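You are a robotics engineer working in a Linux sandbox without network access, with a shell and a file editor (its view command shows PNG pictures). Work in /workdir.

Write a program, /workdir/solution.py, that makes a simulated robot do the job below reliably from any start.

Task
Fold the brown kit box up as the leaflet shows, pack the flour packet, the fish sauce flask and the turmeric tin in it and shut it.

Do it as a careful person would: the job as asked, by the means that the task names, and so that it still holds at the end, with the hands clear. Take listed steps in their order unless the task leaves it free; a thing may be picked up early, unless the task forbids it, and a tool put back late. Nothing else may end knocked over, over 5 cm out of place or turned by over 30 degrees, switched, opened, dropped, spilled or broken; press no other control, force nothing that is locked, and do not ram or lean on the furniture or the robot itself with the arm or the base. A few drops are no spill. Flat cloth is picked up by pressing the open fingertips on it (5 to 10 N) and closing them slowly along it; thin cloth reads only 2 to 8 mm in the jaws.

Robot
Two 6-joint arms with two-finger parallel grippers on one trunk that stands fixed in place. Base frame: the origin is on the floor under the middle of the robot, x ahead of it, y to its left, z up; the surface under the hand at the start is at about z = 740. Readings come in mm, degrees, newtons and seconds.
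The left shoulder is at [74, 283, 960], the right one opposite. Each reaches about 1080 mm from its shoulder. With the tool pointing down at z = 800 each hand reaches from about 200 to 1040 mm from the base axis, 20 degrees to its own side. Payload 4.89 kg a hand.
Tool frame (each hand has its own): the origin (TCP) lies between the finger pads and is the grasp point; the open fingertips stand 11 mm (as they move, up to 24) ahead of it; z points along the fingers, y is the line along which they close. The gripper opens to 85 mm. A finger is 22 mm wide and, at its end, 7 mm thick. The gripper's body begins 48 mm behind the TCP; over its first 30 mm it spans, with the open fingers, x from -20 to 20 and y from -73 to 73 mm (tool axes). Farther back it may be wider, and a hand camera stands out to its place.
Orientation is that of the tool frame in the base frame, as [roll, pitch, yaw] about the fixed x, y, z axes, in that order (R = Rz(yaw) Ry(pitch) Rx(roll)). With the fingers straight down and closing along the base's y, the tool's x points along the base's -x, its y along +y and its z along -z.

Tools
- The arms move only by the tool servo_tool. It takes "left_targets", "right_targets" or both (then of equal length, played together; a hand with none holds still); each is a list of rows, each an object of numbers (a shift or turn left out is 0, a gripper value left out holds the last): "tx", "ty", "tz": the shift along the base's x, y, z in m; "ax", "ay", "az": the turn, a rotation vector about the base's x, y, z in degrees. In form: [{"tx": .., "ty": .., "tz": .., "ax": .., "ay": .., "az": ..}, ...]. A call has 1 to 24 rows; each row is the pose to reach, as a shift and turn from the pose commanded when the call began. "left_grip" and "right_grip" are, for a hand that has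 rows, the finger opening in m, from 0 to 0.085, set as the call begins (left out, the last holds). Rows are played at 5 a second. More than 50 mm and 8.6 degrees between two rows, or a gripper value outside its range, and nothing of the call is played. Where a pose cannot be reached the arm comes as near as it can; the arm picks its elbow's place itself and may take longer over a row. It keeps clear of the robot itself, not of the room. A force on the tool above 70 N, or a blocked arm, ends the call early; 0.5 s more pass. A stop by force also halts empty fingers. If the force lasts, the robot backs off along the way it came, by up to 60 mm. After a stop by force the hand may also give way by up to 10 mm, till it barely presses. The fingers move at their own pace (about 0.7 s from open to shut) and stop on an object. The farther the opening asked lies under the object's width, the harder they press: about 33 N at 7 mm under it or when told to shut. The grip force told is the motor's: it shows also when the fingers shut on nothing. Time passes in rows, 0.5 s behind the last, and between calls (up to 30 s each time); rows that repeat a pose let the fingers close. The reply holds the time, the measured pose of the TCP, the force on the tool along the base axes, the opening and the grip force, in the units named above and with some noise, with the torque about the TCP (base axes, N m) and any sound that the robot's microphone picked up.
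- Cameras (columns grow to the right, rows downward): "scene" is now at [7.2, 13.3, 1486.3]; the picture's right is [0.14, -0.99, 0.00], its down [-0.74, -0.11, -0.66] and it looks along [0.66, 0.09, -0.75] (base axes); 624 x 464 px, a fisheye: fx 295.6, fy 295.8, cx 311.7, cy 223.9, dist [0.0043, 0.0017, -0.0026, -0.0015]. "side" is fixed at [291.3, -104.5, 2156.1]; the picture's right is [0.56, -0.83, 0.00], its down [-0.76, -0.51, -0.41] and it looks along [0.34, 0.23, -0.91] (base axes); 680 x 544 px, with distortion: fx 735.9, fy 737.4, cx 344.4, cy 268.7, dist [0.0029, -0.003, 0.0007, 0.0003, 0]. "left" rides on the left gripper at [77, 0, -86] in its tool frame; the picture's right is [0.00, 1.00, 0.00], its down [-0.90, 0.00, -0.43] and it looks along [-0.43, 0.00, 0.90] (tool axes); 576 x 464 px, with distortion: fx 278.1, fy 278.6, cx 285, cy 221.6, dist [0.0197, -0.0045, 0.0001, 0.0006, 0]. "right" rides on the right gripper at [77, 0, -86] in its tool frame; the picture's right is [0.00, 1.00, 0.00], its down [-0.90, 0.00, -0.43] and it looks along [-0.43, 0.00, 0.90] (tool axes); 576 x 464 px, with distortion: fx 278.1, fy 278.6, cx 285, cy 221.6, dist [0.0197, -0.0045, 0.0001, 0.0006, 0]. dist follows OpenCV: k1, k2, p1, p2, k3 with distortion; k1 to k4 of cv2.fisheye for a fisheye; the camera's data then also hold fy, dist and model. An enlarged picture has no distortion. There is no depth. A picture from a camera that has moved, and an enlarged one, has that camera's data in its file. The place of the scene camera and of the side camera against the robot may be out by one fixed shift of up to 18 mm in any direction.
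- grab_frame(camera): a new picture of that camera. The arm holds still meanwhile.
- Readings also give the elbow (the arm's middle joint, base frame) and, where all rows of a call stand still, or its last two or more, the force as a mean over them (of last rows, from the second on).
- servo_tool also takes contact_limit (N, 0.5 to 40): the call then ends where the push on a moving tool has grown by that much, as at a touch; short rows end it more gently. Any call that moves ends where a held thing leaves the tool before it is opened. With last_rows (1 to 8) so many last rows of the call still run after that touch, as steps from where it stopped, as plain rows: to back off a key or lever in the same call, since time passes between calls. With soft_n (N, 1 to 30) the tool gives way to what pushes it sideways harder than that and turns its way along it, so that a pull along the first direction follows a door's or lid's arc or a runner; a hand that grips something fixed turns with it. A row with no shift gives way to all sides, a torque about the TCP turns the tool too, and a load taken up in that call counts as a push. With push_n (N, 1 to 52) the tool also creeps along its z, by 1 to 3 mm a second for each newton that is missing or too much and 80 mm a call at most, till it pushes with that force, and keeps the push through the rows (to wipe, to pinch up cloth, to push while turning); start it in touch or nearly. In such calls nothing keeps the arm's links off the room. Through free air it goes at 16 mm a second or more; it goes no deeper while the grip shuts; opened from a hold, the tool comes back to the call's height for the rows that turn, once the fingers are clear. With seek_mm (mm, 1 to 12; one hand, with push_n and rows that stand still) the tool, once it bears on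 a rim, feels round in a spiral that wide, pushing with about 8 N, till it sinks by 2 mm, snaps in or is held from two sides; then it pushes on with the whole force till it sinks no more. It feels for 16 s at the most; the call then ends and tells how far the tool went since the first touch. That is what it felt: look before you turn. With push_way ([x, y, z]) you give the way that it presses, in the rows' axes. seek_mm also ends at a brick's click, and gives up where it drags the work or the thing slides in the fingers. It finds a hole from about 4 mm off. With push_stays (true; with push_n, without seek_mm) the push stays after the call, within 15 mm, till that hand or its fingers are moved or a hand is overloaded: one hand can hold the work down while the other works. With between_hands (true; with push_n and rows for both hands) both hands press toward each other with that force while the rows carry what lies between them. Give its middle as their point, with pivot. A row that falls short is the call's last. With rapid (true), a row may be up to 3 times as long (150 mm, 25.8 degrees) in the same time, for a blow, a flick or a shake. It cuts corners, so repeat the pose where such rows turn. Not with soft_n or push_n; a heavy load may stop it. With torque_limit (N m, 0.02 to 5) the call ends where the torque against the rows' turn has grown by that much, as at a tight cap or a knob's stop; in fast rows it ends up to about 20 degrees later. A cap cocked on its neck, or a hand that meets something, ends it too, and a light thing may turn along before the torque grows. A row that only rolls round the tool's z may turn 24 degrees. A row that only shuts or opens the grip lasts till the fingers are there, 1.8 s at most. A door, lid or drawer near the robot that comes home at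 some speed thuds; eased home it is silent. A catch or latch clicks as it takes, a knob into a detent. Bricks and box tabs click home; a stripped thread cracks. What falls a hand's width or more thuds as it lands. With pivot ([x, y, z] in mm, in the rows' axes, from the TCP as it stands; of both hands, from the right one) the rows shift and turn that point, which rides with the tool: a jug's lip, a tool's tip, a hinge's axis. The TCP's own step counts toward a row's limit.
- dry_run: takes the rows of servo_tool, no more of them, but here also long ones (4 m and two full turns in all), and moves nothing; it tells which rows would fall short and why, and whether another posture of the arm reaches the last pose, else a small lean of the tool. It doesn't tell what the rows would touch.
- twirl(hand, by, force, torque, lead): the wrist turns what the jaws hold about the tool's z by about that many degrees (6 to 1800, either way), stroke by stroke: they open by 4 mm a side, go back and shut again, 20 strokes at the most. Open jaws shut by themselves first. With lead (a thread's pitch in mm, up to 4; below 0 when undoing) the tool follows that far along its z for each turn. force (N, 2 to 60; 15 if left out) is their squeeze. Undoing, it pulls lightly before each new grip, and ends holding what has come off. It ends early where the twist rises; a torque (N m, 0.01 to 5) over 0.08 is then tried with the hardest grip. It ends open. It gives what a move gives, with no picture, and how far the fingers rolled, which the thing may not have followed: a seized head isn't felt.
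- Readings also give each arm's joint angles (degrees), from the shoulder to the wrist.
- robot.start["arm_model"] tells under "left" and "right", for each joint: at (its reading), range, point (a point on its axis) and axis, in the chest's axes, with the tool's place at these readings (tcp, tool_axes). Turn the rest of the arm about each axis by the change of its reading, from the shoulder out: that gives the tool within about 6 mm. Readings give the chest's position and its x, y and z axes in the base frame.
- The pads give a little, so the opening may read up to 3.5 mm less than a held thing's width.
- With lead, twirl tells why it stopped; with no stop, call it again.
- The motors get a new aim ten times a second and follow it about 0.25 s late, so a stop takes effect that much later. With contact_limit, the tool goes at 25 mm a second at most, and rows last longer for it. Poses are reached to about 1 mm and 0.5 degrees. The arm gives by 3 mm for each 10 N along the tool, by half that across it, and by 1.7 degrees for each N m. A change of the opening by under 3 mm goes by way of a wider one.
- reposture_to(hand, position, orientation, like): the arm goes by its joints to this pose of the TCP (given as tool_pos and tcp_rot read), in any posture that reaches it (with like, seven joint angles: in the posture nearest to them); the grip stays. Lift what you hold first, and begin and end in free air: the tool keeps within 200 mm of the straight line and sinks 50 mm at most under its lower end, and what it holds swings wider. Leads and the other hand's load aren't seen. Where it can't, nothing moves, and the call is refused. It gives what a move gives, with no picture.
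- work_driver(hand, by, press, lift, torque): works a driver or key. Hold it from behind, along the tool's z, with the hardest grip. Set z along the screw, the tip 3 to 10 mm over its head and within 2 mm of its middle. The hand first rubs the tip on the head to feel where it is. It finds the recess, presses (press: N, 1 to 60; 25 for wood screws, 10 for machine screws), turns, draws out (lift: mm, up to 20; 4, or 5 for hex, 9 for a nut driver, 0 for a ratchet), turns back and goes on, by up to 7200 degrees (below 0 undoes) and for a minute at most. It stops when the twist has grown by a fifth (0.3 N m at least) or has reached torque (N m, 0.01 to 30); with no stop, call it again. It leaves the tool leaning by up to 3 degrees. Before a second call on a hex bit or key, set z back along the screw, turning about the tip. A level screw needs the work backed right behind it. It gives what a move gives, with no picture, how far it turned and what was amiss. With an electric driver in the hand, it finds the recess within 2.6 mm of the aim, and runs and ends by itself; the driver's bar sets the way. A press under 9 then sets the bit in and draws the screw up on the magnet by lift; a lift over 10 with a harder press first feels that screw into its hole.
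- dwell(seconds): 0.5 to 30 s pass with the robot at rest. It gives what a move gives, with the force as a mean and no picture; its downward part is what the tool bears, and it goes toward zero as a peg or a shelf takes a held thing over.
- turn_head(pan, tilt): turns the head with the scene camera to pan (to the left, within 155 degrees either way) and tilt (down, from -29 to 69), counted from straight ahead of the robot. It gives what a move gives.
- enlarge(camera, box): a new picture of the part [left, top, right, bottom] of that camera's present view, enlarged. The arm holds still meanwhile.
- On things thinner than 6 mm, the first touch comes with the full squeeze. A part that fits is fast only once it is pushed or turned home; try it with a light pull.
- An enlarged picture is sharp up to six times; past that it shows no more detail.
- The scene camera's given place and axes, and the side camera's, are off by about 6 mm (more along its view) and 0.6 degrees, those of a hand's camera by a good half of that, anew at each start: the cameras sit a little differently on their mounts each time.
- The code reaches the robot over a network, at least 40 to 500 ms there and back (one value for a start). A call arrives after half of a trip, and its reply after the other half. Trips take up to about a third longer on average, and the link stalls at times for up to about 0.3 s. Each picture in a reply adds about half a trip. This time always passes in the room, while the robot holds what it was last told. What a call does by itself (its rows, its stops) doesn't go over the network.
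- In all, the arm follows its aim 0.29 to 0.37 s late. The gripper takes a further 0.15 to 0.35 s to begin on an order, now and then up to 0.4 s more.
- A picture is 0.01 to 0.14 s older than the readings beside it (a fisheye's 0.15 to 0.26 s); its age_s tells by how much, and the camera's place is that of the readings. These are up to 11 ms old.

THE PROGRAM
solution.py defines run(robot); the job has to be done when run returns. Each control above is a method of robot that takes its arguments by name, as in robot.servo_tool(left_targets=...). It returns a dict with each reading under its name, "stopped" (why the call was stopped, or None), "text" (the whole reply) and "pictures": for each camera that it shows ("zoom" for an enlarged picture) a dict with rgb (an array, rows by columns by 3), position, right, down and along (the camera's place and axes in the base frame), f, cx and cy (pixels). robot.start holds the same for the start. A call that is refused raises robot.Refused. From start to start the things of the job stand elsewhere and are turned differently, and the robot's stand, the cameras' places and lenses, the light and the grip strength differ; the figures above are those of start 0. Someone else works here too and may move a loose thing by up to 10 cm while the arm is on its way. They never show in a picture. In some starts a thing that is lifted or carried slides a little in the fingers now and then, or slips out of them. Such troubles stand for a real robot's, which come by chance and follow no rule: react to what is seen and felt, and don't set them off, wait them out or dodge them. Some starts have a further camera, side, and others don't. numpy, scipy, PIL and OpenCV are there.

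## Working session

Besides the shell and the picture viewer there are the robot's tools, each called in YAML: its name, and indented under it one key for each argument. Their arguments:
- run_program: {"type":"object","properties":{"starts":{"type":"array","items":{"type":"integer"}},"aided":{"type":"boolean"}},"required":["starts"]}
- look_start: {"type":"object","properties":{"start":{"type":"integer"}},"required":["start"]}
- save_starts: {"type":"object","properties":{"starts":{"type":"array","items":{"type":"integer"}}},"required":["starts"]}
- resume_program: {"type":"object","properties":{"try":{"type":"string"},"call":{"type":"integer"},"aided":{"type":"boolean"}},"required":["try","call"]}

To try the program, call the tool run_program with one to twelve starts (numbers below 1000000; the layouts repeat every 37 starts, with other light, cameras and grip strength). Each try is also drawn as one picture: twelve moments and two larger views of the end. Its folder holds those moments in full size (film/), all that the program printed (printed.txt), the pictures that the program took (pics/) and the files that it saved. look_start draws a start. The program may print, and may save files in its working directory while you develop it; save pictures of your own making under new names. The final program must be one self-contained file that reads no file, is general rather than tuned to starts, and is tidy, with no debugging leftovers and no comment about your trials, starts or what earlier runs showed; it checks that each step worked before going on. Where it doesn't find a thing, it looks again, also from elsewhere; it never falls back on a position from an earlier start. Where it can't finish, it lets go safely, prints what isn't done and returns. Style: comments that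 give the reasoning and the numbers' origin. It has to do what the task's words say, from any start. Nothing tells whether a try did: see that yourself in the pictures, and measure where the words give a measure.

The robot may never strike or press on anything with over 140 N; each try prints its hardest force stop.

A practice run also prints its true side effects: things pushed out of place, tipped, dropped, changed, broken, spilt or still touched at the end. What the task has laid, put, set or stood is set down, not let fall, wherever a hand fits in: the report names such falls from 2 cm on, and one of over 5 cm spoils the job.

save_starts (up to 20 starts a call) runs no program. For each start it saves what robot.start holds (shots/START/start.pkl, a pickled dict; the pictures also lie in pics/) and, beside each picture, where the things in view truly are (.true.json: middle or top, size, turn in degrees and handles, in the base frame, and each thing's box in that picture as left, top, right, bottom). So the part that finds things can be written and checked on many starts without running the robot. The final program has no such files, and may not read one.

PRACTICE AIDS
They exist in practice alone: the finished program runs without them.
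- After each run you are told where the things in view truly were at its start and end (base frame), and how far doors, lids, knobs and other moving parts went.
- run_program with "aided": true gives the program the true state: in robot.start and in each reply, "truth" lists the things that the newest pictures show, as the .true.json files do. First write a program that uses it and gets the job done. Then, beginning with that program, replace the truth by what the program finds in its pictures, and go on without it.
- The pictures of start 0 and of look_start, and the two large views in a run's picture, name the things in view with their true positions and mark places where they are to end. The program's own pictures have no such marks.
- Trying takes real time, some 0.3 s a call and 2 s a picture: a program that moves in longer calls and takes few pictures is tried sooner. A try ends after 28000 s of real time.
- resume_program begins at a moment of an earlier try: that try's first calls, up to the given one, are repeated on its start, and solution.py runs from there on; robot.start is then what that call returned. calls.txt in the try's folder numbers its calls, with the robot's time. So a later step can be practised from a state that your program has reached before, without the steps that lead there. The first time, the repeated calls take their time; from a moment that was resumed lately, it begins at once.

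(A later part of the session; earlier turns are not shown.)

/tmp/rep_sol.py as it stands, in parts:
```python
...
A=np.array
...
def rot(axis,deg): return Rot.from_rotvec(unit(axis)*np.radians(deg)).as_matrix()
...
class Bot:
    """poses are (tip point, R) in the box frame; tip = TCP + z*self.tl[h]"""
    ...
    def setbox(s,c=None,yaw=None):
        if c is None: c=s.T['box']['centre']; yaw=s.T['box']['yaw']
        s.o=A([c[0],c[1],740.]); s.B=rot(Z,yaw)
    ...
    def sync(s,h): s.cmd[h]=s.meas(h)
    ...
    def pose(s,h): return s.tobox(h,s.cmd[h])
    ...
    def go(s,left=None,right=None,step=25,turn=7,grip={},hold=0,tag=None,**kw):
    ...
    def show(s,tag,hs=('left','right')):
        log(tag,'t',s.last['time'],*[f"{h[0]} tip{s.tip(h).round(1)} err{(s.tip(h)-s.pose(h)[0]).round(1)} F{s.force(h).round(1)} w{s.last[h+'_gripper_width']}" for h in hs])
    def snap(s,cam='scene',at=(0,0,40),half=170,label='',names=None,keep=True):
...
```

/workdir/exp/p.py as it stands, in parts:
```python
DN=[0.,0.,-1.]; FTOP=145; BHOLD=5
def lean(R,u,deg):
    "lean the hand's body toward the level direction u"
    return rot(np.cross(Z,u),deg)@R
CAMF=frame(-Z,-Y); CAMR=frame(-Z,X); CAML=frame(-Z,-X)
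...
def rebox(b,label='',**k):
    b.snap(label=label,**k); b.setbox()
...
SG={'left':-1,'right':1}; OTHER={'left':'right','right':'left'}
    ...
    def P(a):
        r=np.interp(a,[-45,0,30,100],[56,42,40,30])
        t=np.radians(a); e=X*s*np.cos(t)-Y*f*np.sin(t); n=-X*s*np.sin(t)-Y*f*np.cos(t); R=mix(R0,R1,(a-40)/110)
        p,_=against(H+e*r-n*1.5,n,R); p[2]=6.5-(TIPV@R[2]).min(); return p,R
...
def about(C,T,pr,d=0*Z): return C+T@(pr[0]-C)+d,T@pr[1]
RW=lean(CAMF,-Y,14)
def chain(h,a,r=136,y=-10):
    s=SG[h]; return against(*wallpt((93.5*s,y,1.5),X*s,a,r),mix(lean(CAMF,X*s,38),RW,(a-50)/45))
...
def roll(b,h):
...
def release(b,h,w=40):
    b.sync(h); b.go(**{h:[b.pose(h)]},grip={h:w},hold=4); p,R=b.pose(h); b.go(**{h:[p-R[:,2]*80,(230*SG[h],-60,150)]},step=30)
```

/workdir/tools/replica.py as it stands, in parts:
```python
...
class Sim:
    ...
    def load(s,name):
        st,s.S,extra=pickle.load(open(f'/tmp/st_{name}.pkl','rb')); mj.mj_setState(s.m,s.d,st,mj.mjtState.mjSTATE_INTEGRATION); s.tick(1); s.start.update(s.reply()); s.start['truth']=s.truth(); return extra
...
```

View /workdir/start0/pics/000_scene.png

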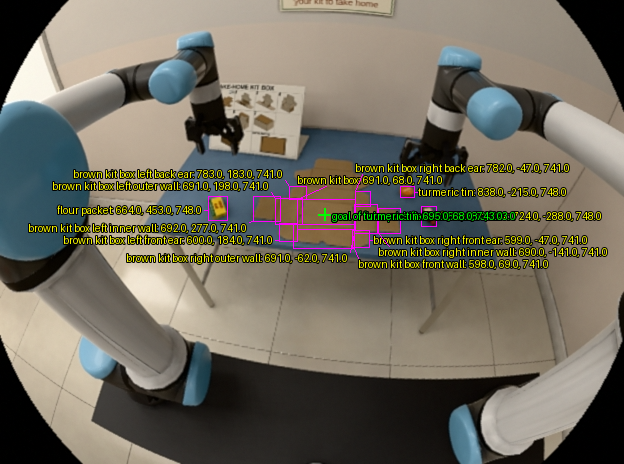

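```bash
cd /workdir; ls runs; ls runs/021*; cat runs/021*/log.txt; echo; cat runs/020*/log.txt | cut -c1-330
```

```text
003_start0
004_start0
005_start0
006_start0
007_start0
008_start0
009_start0
010_start0
011_start0
012_start0
013_start0
014_start0
015_start0
016_start0
017_start0
018_start0
019_start0
020_start0
021_start0
calls.txt
film
film.png
log.txt
pics
printed.txt
replies.txt
sheet0.jpg
solution.py
  snap 0 start {'bwall': 87.0, 'lbear': 89.6, 'lfear': 89.8, 'liwall': 112.3, 'lowall': 90.0, 'lwtop': 66.1, 'rbear': 88.8, 'rfear': 86.9, 'rlwing': 1.2, 'rwtop': 0.7} box ([627.0, 70.0, 742.0], -88.0, 0)
start t 251.6 l tip[-89.7   4.5  19.4] err[0. 0. 0.] F[-2.8  0.2 -0.7] w10.6 r tip[90.3 20.8 35.2] err[0. 0. 0.] F[ 0.5  0.5 10.3] w2.8
low50 t 260.4 l tip[-90.5   5.2  15.7] err[0. 0. 0.] F[ -5.7 -11.3  47. ] w9.0
grasp 32.8
  snap 0 low50 {'bwall': 87.4, 'lbear': 89.6, 'lfear': 89.6, 'liwall': 105.9, 'lowall': 90.0, 'lwtop': 74.3, 'rbear': 88.7, 'rfear': 86.9, 'rlwing': 1.1, 'rwtop': 0.7} box ([628.0, 70.0, 741.0], -88.0, 0)
eased t 261.6 l tip[-90.5   5.3  15.5] err[  0.    0.1 -12.7] F[-3.1 -5.9 22.1] w9.0
  snap 1 loose {'bwall': 87.3, 'lbear': 89.5, 'lfear': 90.1, 'liwall': 100.8, 'lowall': 89.9, 'lwtop': 78.5, 'rbear': 88.8, 'rfear': 86.9, 'rlwing': 1.1, 'rwtop': 0.7} box ([628.0, 70.0, 741.0], -88.0, 0)
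   >>  ['heard: click, click']
high50 t 272.7 l tip[-90.2   7.5  42.1] err[0. 0. 0.] F[-2.3 -8.6 47.1] w9.5
grasp 32.7
  snap 1 high50 {'lbear': 89.9, 'lfear': 89.9, 'liwall': 98.1, 'lowall': 90.3, 'lwtop': 82.2, 'rbear': 88.8, 'rfear': 86.9, 'rlwing': 1.1, 'rwtop': 0.7} box ([628.0, 71.0, 741.0], -88.0, 0)
eased t 273.9 l tip[-90.5   7.5  42.1] err[ -0.3   0.  -12.5] F[ 2.9  1.5 17.8] w9.5
  snap 2 open {'lbear': 89.5, 'lfear': 89.5, 'liwall': 98.0, 'lowall': 89.6, 'lwtop': 81.4, 'rbear': 88.6, 'rfear': 86.9, 'rlwing': 1.1, 'rwtop': 0.7} box ([628.0, 71.0, 742.0], -88.0, 0)

   >> stopped in row 6 (left hand): touch 
hold t 8.3 l tip[-0.2 10.3  4.8] err[0. 0. 0.] F[-1.2 -4.  16.1] w62.2
drag t 11.7 l tip[ -0.5 -56.8   1.2] err[0. 0. 0.] F[-0.5  5.7 13.8] w63.3
  snap 0 edge {} box ([625.0, 67.0, 741.0], -89.0, 0)
  snap 0 seesaw {'bwall': -0.7, 'fwall': -3.9} box ([624.0, 67.0, 751.0], -89.0, 6)
  snap 1 rest {'fwall': -1.2} box ([622.0, 70.0, 751.0], -88.0, 6)
   >> stopped in row 5 (left hand): touch 
hold t 30.5 l tip[ 20.7 -28.8   7.3] err[0. 0. 0.] F[-1.2 -1.2 30.1] w62.2
  snap 2 held {'bwall': 7.2, 'fwall': 1.3, 'lid': 5.2} box ([622.0, 70.0, 741.0], -88.0, 0)
up t 35.3 r tip[ 51.   26.1 213.8] err[0. 0. 0.] F[ 0.2  0.9 -0.7] w0.0
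slide t 37.5 r tip[50.8 53.4 58.3] err[0.8 0.4 1.3] F[0.4 1.7 1.2] w0.0
top t 39.8 r tip[50.6 24.7 45.7] err[0.6 4.9 2.4] F[-0.5  7.9  3.7] w0.0
  snap 2 top {'bwall': 131.7, 'fwall': 1.3, 'lid': -9.7, 'rlwing': 1.0} box ([622.0, 70.0, 741.0], -88.0, 0)
  snap 2 rel {'bwall': 72.0, 'fwall': 1.2, 'rlwing': 1.5} box ([622.0, 70.0, 741.0], -88.0, 0)
===== back t 51.5
  snap 2  {'bwall': 71.9, 'fwall': 1.2, 'rlwing': 1.5} box ([622.0, 69.0, 741.0], -88.0, 0)
   >> stopped in row 5 (left hand): touch 
hold t 65.1 l tip[-14.3  24.    2.7] err[0. 0. 0.] F[ -2.6 -11.2  34.8] w62.7
a120 t 70.7 r tip[ 50.3 -36.6  55.7] err[ 0.3 -1.1  1.6] F[-0.1 -3.   0.5] w0.0
top t 72.5 r tip[ 50.  -15.   39.6] err[-0.  -1.9  2.4] F[-0.3 -4.8  5.2] w0.0
  snap 2 top {'bwall': 68.7, 'fwall': 140.4, 'lfear': -11.1, 'rfear': -11.1, 'rlwing': 1.3} box ([625.0, 69.0, 741.0], -87.0, 0)
  snap 3 rel {'bwall': 68.7, 'fwall': 83.6, 'lfear': -0.9, 'rfear': -0.9, 'rlwing': 1.3} box ([624.0, 69.0, 741.0], -87.0, 0)
===== front t 102.7
pinch t 111.8 l tip[-40.7 -56.1  44.1] err[0. 0. 0.] F[ 0.  -1.4 12.4] w2.7
  snap 3 pinched {'bwall': 67.4, 'fwall': 90.1, 'lfear': -0.9, 'rfear': -0.9} box ([624.0, 69.0, 742.0], -87.0, 0)
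swept t 123.6 r tip[64.7 39.1 14.5] err[0. 0. 0.] F[ 0.5 -0.9 -0.8] w0.0
  snap 3 swept {'bwall': 67.1, 'fwall': 90.3, 'lfear': -0.9, 'rbear': 148.6, 'rfear': -1.4, 'rlwing': 1.3} box ([625.0, 69.0, 741.0], -87.0, 0)
  snap 3 rel {'bwall': 66.7, 'fwall': 90.3, 'lfear': -0.9, 'rbear': 77.5, 'rfear': -1.3, 'rlwing': 1.3} box ([625.0, 69.0, 742.0], -87.0, 0)
swept t 137.1 r tip[ 64.  -39.8  16. ] err[0. 0. 0.] F[ 0.8  0.8 -0.3] w0.0
  snap 3 swept {'bwall': 66.4, 'fwall': 90.0, 'lfear': -0.9, 'rbear': 92.9, 'rfear': 166.3} box ([625.0, 69.0, 741.0], -87.0, 0)
  snap 3 rel {'bwall': 63.8, 'fwall': 90.0, 'lfear': -0.9, 'rbear': 77.5, 'rfear': 86.9} box ([625.0, 69.0, 741.0], -87.0, 0)
  snap 3  {'fwall': 83.9, 'lfear': -0.9, 'rbear': 77.5, 'rfear': 86.9, 'rlwing': 1.3} box ([625.0, 69.0, 741.0], -87.0, 0)
===== earsR t 146.8
pinch t 159.0 r tip[ 39.5 -57.6  43.2] err[0. 0. 0.] F[-0.2 -1.7 12.2] w3.2
  snap 3 pinched {'bwall': 63.4, 'fwall': 90.1, 'lfear': -0.9, 'rbear': 77.4, 'rfear': 86.9, 'rlwing': 1.3} box ([624.0, 69.0, 742.0], -87.0, 0)
swept t 173.3 l tip[-62.6  40.1  16.8] err[0. 0. 0.] F[ 0.6 -0.9  0.3] w0.0
  snap 3 swept {'bwall': 65.5, 'fwall': 90.0, 'lbear': 150.1, 'lfear': -0.9, 'rbear': 77.4, 'rfear': 86.9} box ([625.0, 69.0, 741.0], -87.0, 0)
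  snap 3 rel {'bwall': 65.3, 'fwall': 90.0, 'lbear': 77.9, 'lfear': -1.4, 'rbear': 77.4, 'rfear': 86.9} box ([625.0, 69.0, 741.0], -87.0, 0)
swept t 185.9 l tip[-63.6 -39.7  15.2] err[-0.8  0.2  0.3] F[-0.3  1.2  1. ] w0.0
  snap 3 swept {'bwall': 64.9, 'fwall': 89.9, 'lbear': 91.8, 'lfear': 167.1, 'rbear': 77.4, 'rfear': 86.9} box ([625.0, 69.0, 741.0], -87.0, 0)
  snap 3 rel {'bwall': 62.9, 'fwall': 89.8, 'lbear': 77.9, 'lfear': 87.3, 'rbear': 77.4, 'rfear': 86.8} box ([625.0, 69.0, 741.0], -87.0, 0)
===== ears t 189.5
  snap 3 lifted {'bwall': 63.0, 'fwall': 75.3, 'lfear': 87.3, 'rbear': 77.3, 'rfear': 86.8, 'riwall': 0.7, 'rowall': 4.6, 'rwtop': 0.8} box ([623.0, 68.0, 762.0], -87.0, 10)
down t 199.1 r tip[ 39.  -55.6  43.1] err[0. 0. 0.] F[ 2.8 -1.4 11.5] w2.5
  snap 4  {'bwall': 63.0, 'fwall': 89.3, 'lbear': 77.9, 'lfear': 87.2, 'liwall': 8.1, 'lowall': 13.5, 'lwtop': 8.8, 'rbear': 77.3, 'rfear': 86.8, 'rwtop': 0.8} box ([625.0, 69.0, 742.0], -87.0, 0)
a90 t 203.2 l tip[-100.4   -9.6  136.4] err[0. 0. 0.] F[-0.8 -0.5  0.4] w0.0
===== side t 203.2
  snap 4  {'fwall': 84.1, 'lbear': 77.9, 'lfear': 87.3, 'liwall': 1.3, 'lowall': 39.8, 'lwtop': 1.3, 'rfear': 86.8, 'rwtop': 0.8} box ([626.0, 69.0, 741.0], -87.0, 0)
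===== unp t 211.9
ear t 219.8 r tip[90.4 38.  47.8] err[-0.6 -0.4  0.9] F[ 0.8 -0.   0.3] w2.7
  snap 4 ear pinched {'bwall': 62.0, 'fwall': 84.0, 'liwall': 1.2, 'lowall': 38.8, 'lwtop': 1.2, 'rbear': 89.0, 'rfear': 86.7, 'rlwing': 1.2, 'rwtop': 0.8} box ([628.0, 70.0, 741.0], -88.0, 0)
down t 222.0 r tip[90.5 38.1 47.8] err[0. 0. 0.] F[ 0.4 -2.5  8.6] w2.7
upright t 223.4 r tip[90.5 34.9 45.8] err[0. 0. 0.] F[0.3 1.2 4. ] w2.7
  snap 5 M [ 0.05 -0.29  0.05] {'bwall': 67.3, 'fwall': 84.0, 'liwall': 1.2, 'lowall': 38.8, 'lwtop': 1.2, 'rbear': 89.2, 'rfear': 86.7, 'rlwing': 1.2, 'rwtop': 0.8} box ([628.0, 69.0, 742.0], -88.0, 0)
upright t 224.9 r tip[90.6 31.3 43.7] err[0. 0. 0.] F[-0.   1.8  4.7] w2.7
  snap 5 M [-0.04 -0.33  0.15] {'bwall': 72.3, 'fwall': 83.9, 'liwall': 1.2, 'lowall': 38.8, 'lwtop': 1.2, 'rbear': 89.0, 'rfear': 86.7, 'rlwing': 1.2, 'rwtop': 0.8} box ([629.0, 70.0, 742.0], -88.0, 0)
upright t 226.5 r tip[90.5 27.1 41.4] err[0. 0. 0.] F[1.4 0.9 3.5] w2.7
  snap 5 M [ 0.01 -0.14  0.1 ] {'bwall': 77.3, 'fwall': 83.9, 'liwall': 1.2, 'lowall': 38.7, 'lwtop': 1.2, 'rbear': 88.8, 'rfear': 86.7, 'rlwing': 1.2, 'rwtop': 0.8} box ([629.0, 70.0, 742.0], -88.0, 0)
upright t 228.0 r tip[90.7 24.  38.4] err[0. 0. 0.] F[0.3 1.6 4.4] w2.7
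  snap 5 M [-0.07 -0.33  0.13] {'bwall': 82.2, 'fwall': 83.9, 'liwall': 1.2, 'lowall': 38.7, 'lwtop': 1.2, 'rbear': 88.5, 'rfear': 86.7, 'rlwing': 1.2, 'rwtop': 0.8} box ([629.0, 70.0, 741.0], -88.0, 0)
upright t 229.5 r tip[90.8 20.5 35.4] err[0. 0. 0.] F[-0.2 -1.   4.9] w2.7
  snap 5 M [-0.04 -0.42 -0.06] {'bwall': 87.1, 'fwall': 83.9, 'liwall': 1.2, 'lowall': 33.9, 'lwtop': 1.1, 'rbear': 88.1, 'rfear': 86.7, 'rlwing': 1.2, 'rwtop': 0.8} box ([629.0, 70.0, 741.0], -88.0, 0)
upright t 231.1 r tip[90.7 17.6 32.1] err[0. 0. 0.] F[-0.1  0.7  3.6] w2.7
  snap 5 M [-0.08 -0.33  0.1 ] {'bwall': 92.2, 'fwall': 80.9, 'liwall': 1.2, 'lowall': 33.9, 'lwtop': 1.1, 'rbear': 88.1, 'rfear': 86.6, 'rlwing': 1.2, 'rwtop': 0.8} box ([629.0, 70.0, 741.0], -89.0, 0)
upright t 232.6 r tip[90.9 15.7 32.4] err[0. 0. 0.] F[1.  3.5 8.7] w2.7
  snap 5 M [-1.   -0.76  0.35] {'bwall': 92.5, 'fwall': 78.8, 'liwall': 1.2, 'lowall': 33.9, 'lwtop': 1.1, 'rbear': 88.1, 'rfear': 86.7, 'rlwing': 1.2, 'rwtop': 0.8} box ([627.0, 70.0, 742.0], -89.0, 0)
eased t 234.8 r tip[90.5 20.2 35.7] err[0. 0. 0.] F[ 0.5 -1.6 12. ] w2.7
  snap 5  {'bwall': 86.4, 'fwall': 78.8, 'liwall': 1.2, 'lowall': 34.0, 'lwtop': 1.1, 'rbear': 88.4, 'rfear': 86.7, 'rlwing': 1.2, 'rwtop': 0.8} box ([628.0, 70.0, 742.0], -88.0, 0)
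===== prop t 234.8
a90 t 238.7 l tip[-101.5    6.9  137.6] err[ 0.4 -1.1  0.1] F[-0.4  0.   1. ] w0.0
  snap 5 side {'bwall': 86.5, 'fwall': 78.8, 'liwall': 4.2, 'lowall': 87.4, 'lwtop': 4.8, 'rbear': 88.6, 'rfear': 86.7, 'rlwing': 1.2, 'rwtop': 0.8} box ([627.0, 70.0, 742.0], -88.0, 0)
r160 t 243.1 l tip[-77.1   2.7  99.5] err[0. 0. 0.] F[-0.8  0.5  0.6] w76.5
down t 245.3 l tip[-77.2   3.7  37.2] err[ 0.8 -0.3 -0.8] F[ 0.5 -0.3  1.6] w75.9
  snap 6 down {'bwall': 86.6, 'lbear': 89.6, 'lfear': 94.1, 'liwall': 62.0, 'lowall': 90.0, 'lwtop': 70.7, 'rbear': 89.7, 'rfear': 86.7, 'rlwing': 1.2, 'rwtop': 0.8} box ([626.0, 69.0, 742.0], -87.0, 0)
w46 t 247.4 l tip[-83.9   4.2  22.6] err[ 1.1  0.2 -0.4] F[0.8 1.4 1.2] w46.1
  snap 6 w46 {'bwall': 86.6, 'lbear': 89.4, 'lfear': 89.2, 'liwall': 88.2, 'lowall': 88.9, 'lwtop': 68.2, 'rbear': 89.2, 'rfear': 86.7, 'rlwing': 1.2, 'rwtop': 0.8} box ([627.0, 69.0, 741.0], -88.0, 0)
w24 t 249.7 l tip[-89.    3.9  18.7] err[ 1.5 -0.1 -0.3] F[ 3.3  1.7 -0.9] w24.6
  snap 6 w24 {'bwall': 86.7, 'lbear': 89.5, 'lfear': 89.5, 'liwall': 107.2, 'lowall': 89.5, 'lwtop': 64.4, 'rbear': 89.0, 'rfear': 86.7, 'rlwing': 1.2, 'rwtop': 0.8} box ([627.0, 69.0, 742.0], -88.0, 0)
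w14 t 252.1 l tip[-89.1   4.   18.2] err[ 1.4 -0.  -0.8] F[ 3.7  1.1 -0.8] w14.5
  snap 7 w14 {'bwall': 86.7, 'lbear': 89.5, 'lfear': 90.0, 'liwall': 112.5, 'lowall': 89.9, 'lwtop': 63.6, 'rbear': 88.7, 'rfear': 86.7, 'rlwing': 1.2, 'rwtop': 0.8} box ([627.0, 70.0, 742.0], -88.0, 0)
w10 t 254.3 l tip[-89.4   3.7  18.1] err[0. 0. 0.] F[-0.1  0.4 -0.6] w10.6
  snap 7 w10 {'bwall': 86.7, 'lbear': 89.7, 'lfear': 89.8, 'liwall': 116.0, 'lowall': 90.1, 'lwtop': 62.3, 'rbear': 88.8, 'rfear': 86.7, 'rlwing': 1.2, 'rwtop': 0.8} box ([627.0, 70.0, 742.0], -88.0, 0)
w0 t 256.2 l tip[-90.5   4.5  19. ] err[ 0.   0.5 -0. ] F[ 4.4  1.6 -0.7] w9.1
  snap 7 w0 {'bwall': 86.7, 'lbear': 89.8, 'lfear': 89.8, 'liwall': 117.0, 'lowall': 90.2, 'lwtop': 62.8, 'rbear': 88.5, 'rfear': 86.7, 'rlwing': 1.2, 'rwtop': 0.8} box ([627.0, 70.0, 742.0], -88.0, 0)
pressed t 259.0 l tip[-90.6   4.7  17.6] err[0. 0. 0.] F[-0.3 -2.9 14.4] w9.1
  snap 8 pressed {'bwall': 86.8, 'lbear': 89.8, 'lfear': 89.8, 'liwall': 116.5, 'lowall': 90.2, 'lwtop': 63.3, 'rbear': 88.6, 'rfear': 86.7, 'rlwing': 1.2, 'rwtop': 0.8} box ([627.0, 70.0, 741.0], -88.0, 0)
  snap 8 open {'bwall': 86.8, 'lbear': 89.5, 'lfear': 89.5, 'liwall': 108.7, 'lowall': 89.8, 'lwtop': 61.9, 'rbear': 88.6, 'rfear': 86.7, 'rlwing': 1.2, 'rwtop': 0.7} box ([627.0, 70.0, 741.0], -88.0, 0)
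```

```bash
cd /workdir; cat tools/summ.py; python3 tools/summ.py | cut -c1-200
```

```text
import json,pickle,glob,os
for s in range(37):
    T={}
    for f in glob.glob(f'shots/{s}/pics/*.true.json'):
        for t in json.load(open(f))['things']: T[t['name']]=t
    d=pickle.load(open(f'shots/{s}/start.pkl','rb'))
    b=T['brown kit box']
    print(s,b['centre'],b['size'],b['yaw'],T.get('brown kit box inside',{}).get('size'),'|',*[(n[:5],T[n]['centre'],T[n]['size'],T[n]['yaw']) for n in ('flour packet','fish sauce flask','turmeric tin') if n in T], 'side' in d['pictures'])
    o=[n for n in T if not n.startswith('brown') and n not in ('flour packet','fish sauce flask','turmeric tin')]
    if o: print('    ',o)
0 [691.0, 68.0, 741.0] [186.0, 113.0, 3.0] -90.0 [142.0, 86.0] | ('flour', [664.0, 453.0, 748.0], [90.0, 52.0, 17.0], -146.0) ('fish ', [724.0, -288.0, 748.0], [78.0, 36.0, 16.0], -164.0) ('turme', [8
1 [728.0, -111.0, 741.0] [186.0, 113.0, 3.0] -114.0 [142.0, 86.0] | ('flour', [632.0, 251.0, 748.0], [90.0, 52.0, 17.0], -91.0) ('fish ', [748.0, -459.0, 748.0], [78.0, 36.0, 16.0], -99.0) ('turme', [
2 [772.0, -40.0, 741.0] [186.0, 113.0, 3.0] 159.0 [142.0, 86.0] | ('flour', [694.0, 364.0, 748.0], [90.0, 52.0, 17.0], 14.0) ('fish ', [717.0, -399.0, 748.0], [78.0, 36.0, 16.0], -32.0) ('turme', [545
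3 [651.0, -37.0, 741.0] [186.0, 113.0, 3.0] -110.0 [142.0, 86.0] | ('flour', [734.0, 324.0, 748.0], [90.0, 52.0, 17.0], 14.0) ('fish ', [623.0, -345.0, 748.0], [78.0, 36.0, 16.0], -62.0) ('turme', [83
4 [562.0, -107.0, 741.0] [186.0, 113.0, 3.0] -71.0 [142.0, 86.0] | ('flour', [536.0, 290.0, 748.0], [90.0, 52.0, 17.0], 142.0) ('fish ', [684.0, -463.0, 748.0], [78.0, 36.0, 16.0], -80.0) ('turme', [4
5 [637.0, 2.0, 741.0] [186.0, 113.0, 3.0] -88.0 [142.0, 86.0] | ('flour', [553.0, 376.0, 748.0], [90.0, 52.0, 17.0], -142.0) ('fish ', [561.0, -411.0, 748.0], [78.0, 36.0, 16.0], -67.0) ('turme', [752
     ['leaflet']
6 [731.0, -97.0, 741.0] [186.0, 113.0, 3.0] -71.0 [142.0, 86.0] | ('flour', [783.0, 387.0, 748.0], [90.0, 52.0, 17.0], -134.0) ('fish ', [979.0, -298.0, 748.0], [78.0, 36.0, 16.0], -42.0) ('turme', [6
7 [675.0, 50.0, 741.0] [186.0, 113.0, 3.0] -92.0 [142.0, 86.0] | ('flour', [696.0, 412.0, 748.0], [90.0, 52.0, 17.0], 164.0) ('fish ', [664.0, -269.0, 748.0], [78.0, 36.0, 16.0], 15.0) ('turme', [766.
8 [722.0, -7.0, 741.0] [186.0, 113.0, 3.0] -100.0 [142.0, 86.0] | ('flour', [560.0, 313.0, 748.0], [90.0, 52.0, 17.0], -123.0) ('fish ', [513.0, -45.0, 748.0], [78.0, 36.0, 16.0], 138.0) ('turme', [64
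9 [671.0, -39.0, 741.0] [186.0, 113.0, 3.0] -106.0 [142.0, 86.0] | ('flour', [690.0, 348.0, 748.0], [90.0, 52.0, 17.0], 76.0) ('fish ', [700.0, -330.0, 748.0], [78.0, 36.0, 16.0], 148.0) ('turme', [80
10 [625.0, -56.0, 741.0] [186.0, 113.0, 3.0] -113.0 [142.0, 86.0] | ('flour', [496.0, 237.0, 748.0], [90.0, 52.0, 17.0], 99.0) ('fish ', [586.0, -450.0, 748.0], [78.0, 36.0, 16.0], 29.0) ('turme', [45
11 [762.0, 129.0, 741.0] [186.0, 113.0, 3.0] 176.0 [142.0, 86.0] | ('flour', [619.0, 338.0, 748.0], [90.0, 52.0, 17.0], -52.0) ('fish ', [707.0, -290.0, 748.0], [78.0, 36.0, 16.0], -12.0) ('turme', [6
12 [579.0, 77.0, 741.0] [186.0, 113.0, 3.0] -124.0 [142.0, 86.0] | ('flour', [609.0, 313.0, 748.0], [90.0, 52.0, 17.0], -61.0) ('fish ', [630.0, -225.0, 748.0], [78.0, 36.0, 16.0], -20.0) ('turme', [6
13 [728.0, -101.0, 741.0] [186.0, 113.0, 3.0] -104.0 [142.0, 86.0] | ('flour', [682.0, 219.0, 748.0], [90.0, 52.0, 17.0], 115.0) ('fish ', [727.0, -374.0, 748.0], [78.0, 36.0, 16.0], 86.0) ('turme', [
14 [580.0, 122.0, 741.0] [186.0, 113.0, 3.0] -99.0 [142.0, 86.0] | ('flour', [603.0, 480.0, 748.0], [90.0, 52.0, 17.0], -84.0) ('fish ', [715.0, -210.0, 748.0], [78.0, 36.0, 16.0], -25.0) ('turme', [5
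15 [554.0, -122.0, 741.0] [186.0, 113.0, 3.0] -59.0 [142.0, 86.0] | ('flour', [663.0, 307.0, 748.0], [90.0, 52.0, 17.0], 120.0) ('fish ', [717.0, -453.0, 748.0], [78.0, 36.0, 16.0], 44.0) ('turme', [5
16 [702.0, 45.0, 741.0] [186.0, 113.0, 3.0] -100.0 [142.0, 86.0] | ('flour', [692.0, 361.0, 748.0], [90.0, 52.0, 17.0], 75.0) ('fish ', [777.0, -261.0, 748.0], [78.0, 36.0, 16.0], 44.0) ('turme', [668
17 [696.0, -61.0, 741.0] [186.0, 113.0, 3.0] -118.0 [142.0, 86.0] | ('flour', [786.0, 357.0, 748.0], [90.0, 52.0, 17.0], 51.0) ('fish ', [705.0, -343.0, 748.0], [78.0, 36.0, 16.0], -115.0) ('turme', [
18 [781.0, 13.0, 741.0] [186.0, 113.0, 3.0] 34.0 [142.0, 86.0] | ('flour', [653.0, 352.0, 748.0], [90.0, 52.0, 17.0], -94.0) ('fish ', [697.0, -293.0, 748.0], [78.0, 36.0, 16.0], 180.0) ('turme', [688
19 [608.0, -6.0, 741.0] [186.0, 113.0, 3.0] -116.0 [142.0, 86.0] | ('flour', [616.0, 316.0, 748.0], [90.0, 52.0, 17.0], -30.0) ('fish ', [635.0, -371.0, 748.0], [78.0, 36.0, 16.0], -113.0) ('turme', [
20 [642.0, 98.0, 741.0] [186.0, 113.0, 3.0] -92.0 [142.0, 86.0] | ('flour', [607.0, 433.0, 748.0], [90.0, 52.0, 17.0], 167.0) ('fish ', [630.0, -241.0, 748.0], [78.0, 36.0, 16.0], 66.0) ('turme', [537
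21 [720.0, -209.0, 741.0] [186.0, 113.0, 3.0] -11.0 [142.0, 86.0] | ('flour', [583.0, 88.0, 748.0], [90.0, 52.0, 17.0], -152.0) ('fish ', [539.0, -368.0, 748.0], [78.0, 36.0, 16.0], 4.0) ('turme', [56
22 [676.0, -92.0, 741.0] [186.0, 113.0, 3.0] -10.0 [142.0, 86.0] | ('flour', [542.0, 251.0, 748.0], [90.0, 52.0, 17.0], 83.0) ('fish ', [631.0, -427.0, 748.0], [78.0, 36.0, 16.0], 92.0) ('turme', [554
23 [777.0, -18.0, 741.0] [186.0, 113.0, 3.0] 15.0 [142.0, 86.0] | ('flour', [604.0, 461.0, 748.0], [90.0, 52.0, 17.0], -64.0) ('fish ', [820.0, -284.0, 748.0], [78.0, 36.0, 16.0], 14.0) ('turme', [732
24 [715.0, 3.0, 741.0] [186.0, 113.0, 3.0] -121.0 [142.0, 86.0] | ('flour', [698.0, 221.0, 748.0], [90.0, 52.0, 17.0], 164.0) ('fish ', [880.0, -408.0, 748.0], [78.0, 36.0, 16.0], -143.0) ('turme', [6
25 [714.0, 11.0, 741.0] [186.0, 113.0, 3.0] -76.0 [142.0, 86.0] | ('flour', [823.0, 502.0, 748.0], [90.0, 52.0, 17.0], -160.0) ('fish ', [904.0, -150.0, 748.0], [78.0, 36.0, 16.0], -111.0) ('turme', [
26 [720.0, -74.0, 741.0] [186.0, 113.0, 3.0] -8.0 [142.0, 86.0] | ('flour', [497.0, 349.0, 748.0], [90.0, 52.0, 17.0], -76.0) ('fish ', [778.0, -294.0, 748.0], [78.0, 36.0, 16.0], -124.0) ('turme', [6
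27 [737.0, -10.0, 741.0] [186.0, 113.0, 3.0] -96.0 [142.0, 86.0] | ('flour', [714.0, 413.0, 748.0], [90.0, 52.0, 17.0], 112.0) ('fish ', [565.0, -226.0, 748.0], [78.0, 36.0, 16.0], -109.0) ('turme', [
28 [604.0, -33.0, 741.0] [186.0, 113.0, 3.0] -122.0 [142.0, 86.0] | ('flour', [569.0, 206.0, 748.0], [90.0, 52.0, 17.0], -133.0) ('fish ', [700.0, -370.0, 748.0], [78.0, 36.0, 16.0], -86.0) ('turme', 
29 [609.0, 87.0, 741.0] [186.0, 113.0, 3.0] -103.0 [142.0, 86.0] | ('flour', [600.0, 396.0, 748.0], [90.0, 52.0, 17.0], 27.0) ('fish ', [858.0, -174.0, 748.0], [78.0, 36.0, 16.0], 27.0) ('turme', [553
     ['leaflet']
30 [730.0, -148.0, 741.0] [186.0, 113.0, 3.0] 46.0 [142.0, 86.0] | ('flour', [655.0, 297.0, 748.0], [90.0, 52.0, 17.0], -29.0) ('fish ', [966.0, -269.0, 748.0], [78.0, 36.0, 16.0], -67.0) ('turme', [7
31 [616.0, -56.0, 741.0] [186.0, 113.0, 3.0] -64.0 [142.0, 86.0] | ('flour', [592.0, 231.0, 748.0], [90.0, 52.0, 17.0], -156.0) ('fish ', [669.0, -363.0, 748.0], [78.0, 36.0, 16.0], 131.0) ('turme', [
32 [602.0, 85.0, 741.0] [186.0, 113.0, 3.0] -70.0 [142.0, 86.0] | ('flour', [699.0, 352.0, 748.0], [90.0, 52.0, 17.0], -86.0) ('fish ', [613.0, -220.0, 748.0], [78.0, 36.0, 16.0], -176.0) ('turme', [5
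33 [708.0, -105.0, 741.0] [186.0, 113.0, 3.0] -32.0 [142.0, 86.0] | ('flour', [542.0, 193.0, 748.0], [90.0, 52.0, 17.0], -72.0) ('fish ', [556.0, -391.0, 748.0], [78.0, 36.0, 16.0], -73.0) ('turme', [
34 [784.0, 107.0, 741.0] [186.0, 113.0, 3.0] -163.0 [142.0, 86.0] | ('flour', [690.0, 385.0, 748.0], [90.0, 52.0, 17.0], 105.0) ('fish ', [774.0, -328.0, 748.0], [78.0, 36.0, 16.0], -162.0) ('turme', 
35 [773.0, 151.0, 741.0] [186.0, 113.0, 3.0] -156.0 [142.0, 86.0] | ('flour', [747.0, 428.0, 748.0], [90.0, 52.0, 17.0], 177.0) ('fish ', [718.0, -230.0, 748.0], [78.0, 36.0, 16.0], 170.0) ('turme', [
36 [783.0, -86.0, 741.0] [186.0, 113.0, 3.0] 11.0 [142.0, 86.0] | ('flour', [663.0, 437.0, 748.0], [90.0, 52.0, 17.0], -151.0) ('fish ', [740.0, -318.0, 748.0], [78.0, 36.0, 16.0], 131.0) ('turme', [6
```

View /workdir/runs/020_start0/sheet0.jpg

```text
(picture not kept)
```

View /workdir/runs/021_start0/sheet0.jpg

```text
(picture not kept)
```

```bash
cd /workdir; ls pics; ls runs/003_start0 runs/003_start0/pics | head -40; cat runs/021_start0/printed.txt | head -40; tail -30 runs/021_start0/replies.txt
```

```text
mont0.png
mont1.png
rect.png
rect_raw.png
runs/003_start0:
calls.txt
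film
film.png
pics
printed.txt
solution.py

runs/003_start0/pics:
000_left.json
000_left.png
000_right.json
000_right.png
000_scene.json
000_scene.png
000_side.json
000_side.png
001_zoom.json
001_zoom.png
002_zoom.json
002_zoom.png
003_zoom.json
003_zoom.png
004_zoom.json
004_zoom.png
005_zoom.json
005_zoom.png
006_zoom.json
006_zoom.png
008_left.json
008_left.png
009_zoom.json
009_zoom.png
010_scene.json
010_scene.png
011_zoom.json
011_zoom.png
left joints allow a turn about the tool's z of: [190.0, -160.0]
chest position: [-0.5, -0.0, 960.0]
chest axes: [[1.0, 0.0, 0.0007], [0.0, 1.0, 0.0002], [-0.0007, -0.0002, 1.0]]
head pan, tilt: [8.1, 48.5] 

time: 276.7
left_tool_pos: [623.7, 161.6, 795.9]
left_tcp_rot: [179.8, 14.1, -178.2]
left_force: [1.3, -0.3, 0.0]
left_mean force: [-0.07, -0.09, -0.24]
left_moment: [-0.03, 0.0, -0.03]
left_gripper_width: 30.3
left_grasp_force: 0.1
left_joint angles: [13.7, 31.5, 0.0, 112.0, 157.1, 94.0, 15.1]
left_elbow: [271.7, 361.5, 1321.6]
right_tool_pos: [639.1, -20.1, 795.8]
right_tcp_rot: [179.9, 29.6, -176.9]
right_force: [-2.9, 0.9, 11.5]
right_mean force: [-2.34, 0.19, 11.32]
right_still pressing with: 12
right_moment: [-0.02, -0.38, 0.03]
right_gripper_width: 2.8
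right_grasp_force: 27.7
right_joint angles: [27.7, 40.7, 0.0, 104.5, 172.6, 101.8, 21.7]
right_elbow: [303.9, -285.6, 1284.8]
left joints allow a turn about the tool's z of: [190.0, -160.0]
chest position: [-0.2, 0.1, 960.0]
chest axes: [[1.0, 0.0, 0.0003], [0.0, 1.0, 0.0], [-0.0003, 0.0, 1.0]]
head pan, tilt: [8.1, 48.5] 
```

View /workdir/runs/003_start0/pics/001_zoom.png

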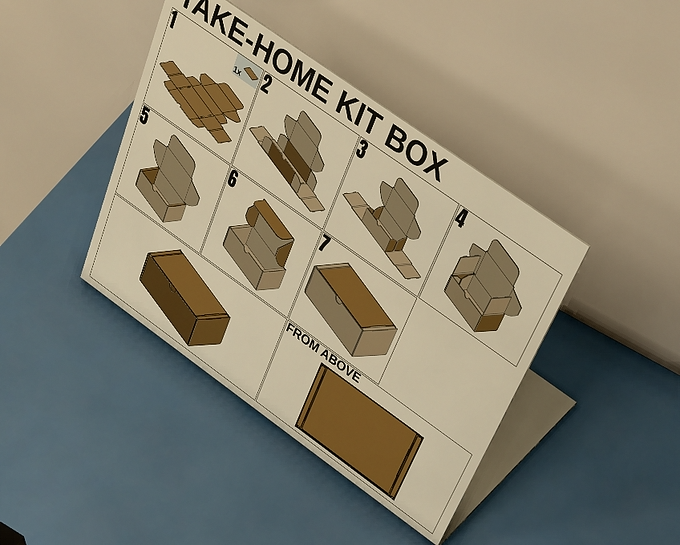

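View /workdir/pics/rect.png

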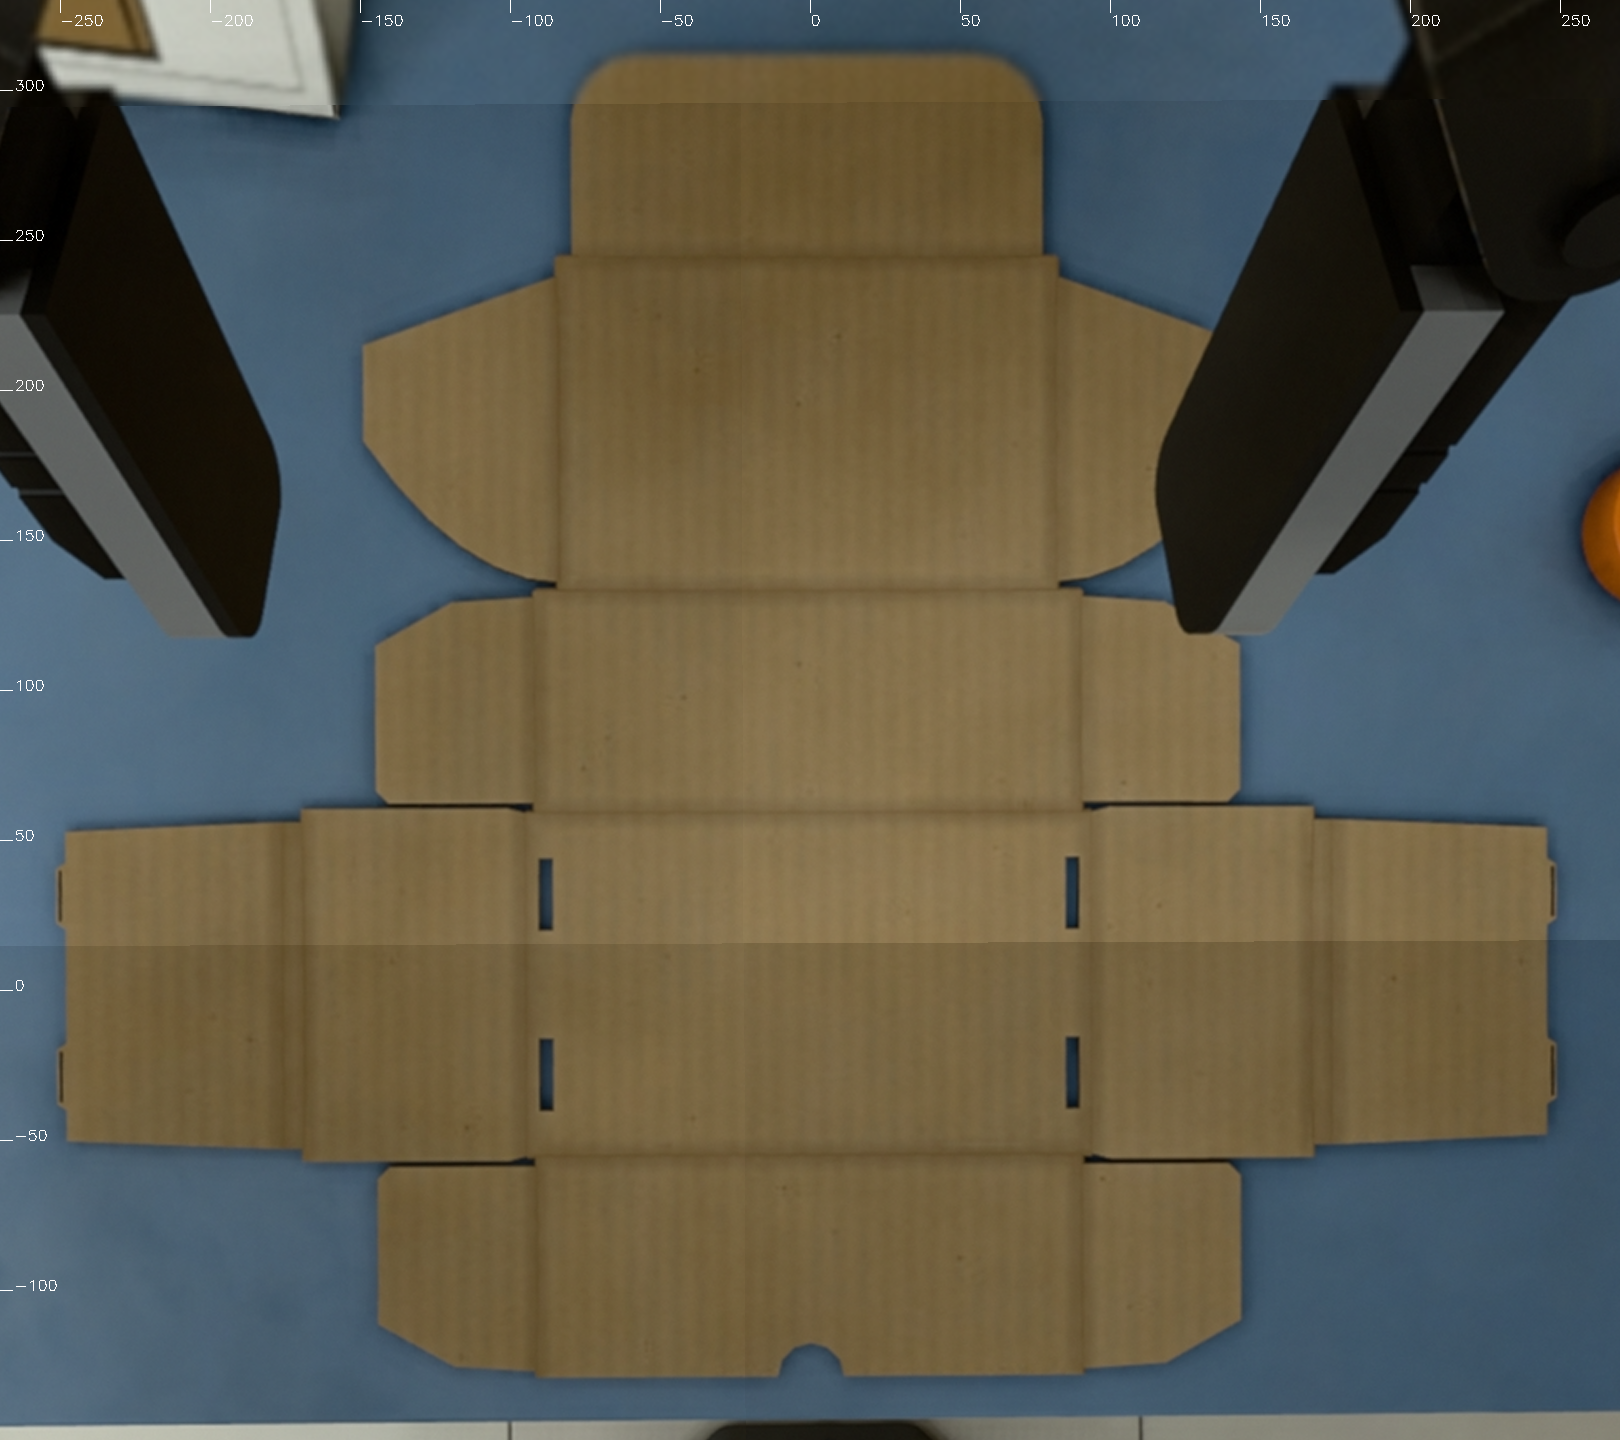

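```bash
cd /workdir
sed -n 120,130p runs/020_start0/calls.txt | cut -c1-200
python3 - <<'E'
import json
d=json.load(open('/workdir/shots/0/pics/000_scene.true.json'))
for t in d['things'][:4]+d['things'][-7:]: print(t)
print([k for k in d])
E
cat > exp/p2.py <<'E'
def seat(b,h):
    s=SG[h]
    for i in range(4):
        b.go(**{h:[b.pose(h)]},grip={h:13},hold=4); b.sync(h)
        b.go(**{h:[((90.5*s,4,52),RW)]},hold=1); b.go(**{h:[b.pose(h)]},grip={h:0},hold=4)
        b.go(**{h:[b.pose(h)]},push_n=50,push_way=DN,hold=12,tag='seat'); got='click' in b.last['text']
        b.snap(label='seat',half=150,at=(60*s,0,50),keep=False)
        b.go(**{h:[b.pose(h)[0]+Z*12]},tag='eased'); b.sync(h)
        if got: break
def second(b,h):
    s=SG[h]; o=OTHER[h]; R0=lean(CAMF,X*s,38); P=lambda a:chain(h,a,y=8)
    b.go(**{o:[b.pose(o)]},grip={o:13},hold=4); b.sync(o); b.go(**{o:[((-90.5*s,4,45),RW)]},hold=1); b.go(**{o:[b.pose(o)]},grip={o:0},hold=4)
    release(b,h); rebox(b,keep=False); b.sync(o); p0=b.pose(o); p0=(p0[0]+Y*40,p0[1])
    b.go(**{h:[((290*s,48,100),R0),(275*s,48,12)],o:[about(A([-95*s,0,0]),rot(Y,-6*s),p0,Z*6)]},step=30); b.setbox(b.o+b.B@Y*40,np.degrees(np.arctan2(b.B[1,0],b.B[0,0]))); p0=(p0[0]-Y*40,p0[1]); b.snap(label='lifted',half=280,at=(60*s,0,40))
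    b.go(**{h:[(228*s,8,12)]},step=15)
    b.go(**{h:[P(15)],o:[(p0[0]+Z*2,p0[1])]},step=8)
    b.go(**{o:[b.pose(o)]},push_n=12,push_way=DN,push_stays=True,hold=5,tag='down'); rebox(b,keep=False)
    b.go(**{h:[P(a) for a in range(20,91,10)]},step=20,hold=1,tag='a90')
E
cat > exp/t4.py <<'E'
def run(robot):
    b=Bot(robot); b.setbox([627,70],-88); b.w['right']=0; b.w['left']=10
    b.snap(label='start',half=150,at=(0,0,50),keep=False); b.show('start')
    seat(b,'left'); second(b,'right'); roll(b,'right'); seat(b,'right')
    for h in SG: b.go(**{h:[b.pose(h)]},grip={h:24},hold=4); b.sync(h)
    b.snap(label='open',half=200,at=(0,0,50))
    for h in SG: release(b,h,24)
    b.snap(label='done',half=200,at=(0,0,80)); b.snap(cam='side',label='done',half=200,at=(0,0,80))
E
./mk exp/p.py exp/p2.py exp/t4.py
```

```text
120 249.7 s servo_tool
121 249.8 s enlarge
122 252.1 s servo_tool
123 252.2 s enlarge
124 254.3 s servo_tool
125 254.4 s enlarge
126 256.2 s servo_tool
127 256.3 s enlarge
128 259.0 s servo_tool
129 259.1 s enlarge
130 261.7 s servo_tool
{'name': 'brown kit box', 'centre': [691.0, 68.0, 741.0], 'size': [186.0, 113.0, 3.0], 'yaw': -90.0, 'tilt': 0, 'foot_top_z': [740.0, 743.0], 'box': [297, 199, 355, 229]}
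{'name': 'flour packet', 'centre': [664.0, 453.0, 748.0], 'size': [90.0, 52.0, 17.0], 'yaw': -146.0, 'tilt': 0, 'foot_top_z': [740.0, 757.0], 'box': [208, 196, 227, 220]}
{'name': 'brown kit box inside', 'top': [695.0, 68.0, 743.0], 'size': [142.0, 86.0], 'yaw': -90.0}
{'name': 'fish sauce flask', 'centre': [724.0, -288.0, 748.0], 'size': [78.0, 36.0, 16.0], 'yaw': -164.0, 'tilt': 0, 'foot_top_z': [740.0, 756.0], 'box': [421, 206, 436, 226]}
{'name': 'brown kit box left front ear', 'centre': [600.0, 184.0, 741.0], 'handles': [[604.0, 203.0, 741.0]], 'moves': 'turns', 'axis': [1.0, 0.0, 0.0], 'pivot': [598.0, 158.0, 741.0], 'now': -0.0, 'shut_open': [90.0, 0.0], 'box': [279, 223, 297, 241]}
{'name': 'brown kit box right wall top', 'centre': [691.0, -102.0, 741.0], 'moves': 'turns', 'axis': [-1.0, 0.0, 0.0], 'pivot': [691.0, -98.0, 741.0], 'now': 0.0, 'shut_open': [90.0, 0.0]}
{'name': 'brown kit box left outer wall', 'centre': [691.0, 198.0, 741.0], 'moves': 'turns', 'axis': [1.0, 0.0, 0.0], 'pivot': [691.0, 162.0, 741.0], 'now': -0.0, 'shut_open': [90.0, 0.0], 'box': [275, 198, 302, 224]}
{'name': 'brown kit box right outer wall', 'centre': [691.0, -62.0, 741.0], 'moves': 'turns', 'axis': [-1.0, 0.0, 0.0], 'pivot': [691.0, -25.0, 741.0], 'now': -0.0, 'shut_open': [90.0, 0.0], 'box': [354, 204, 377, 233]}
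{'name': 'brown kit box front wall', 'centre': [598.0, 69.0, 741.0], 'moves': 'turns', 'axis': [0.0, 1.0, 0.0], 'pivot': [635.0, 68.0, 741.0], 'now': -0.0, 'shut_open': [90.0, 0.0], 'box': [293, 224, 354, 248]}
{'name': 'brown kit box left back ear', 'centre': [783.0, 183.0, 741.0], 'handles': [[779.0, 202.0, 741.0]], 'moves': 'turns', 'axis': [1.0, 0.0, 0.0], 'pivot': [785.0, 158.0, 741.0], 'now': 0.0, 'shut_open': [90.0, 0.0], 'box': [289, 186, 306, 199]}
{'name': 'brown kit box right back ear', 'centre': [782.0, -47.0, 741.0], 'handles': [[778.0, -66.0, 741.0]], 'moves': 'turns', 'axis': [-1.0, 0.0, 0.0], 'pivot': [785.0, -22.0, 741.0], 'now': 0.0, 'shut_open': [90.0, 0.0], 'box': [355, 191, 370, 206]}
['time_s', 'things']
mock ok 64 calls 113 s
```

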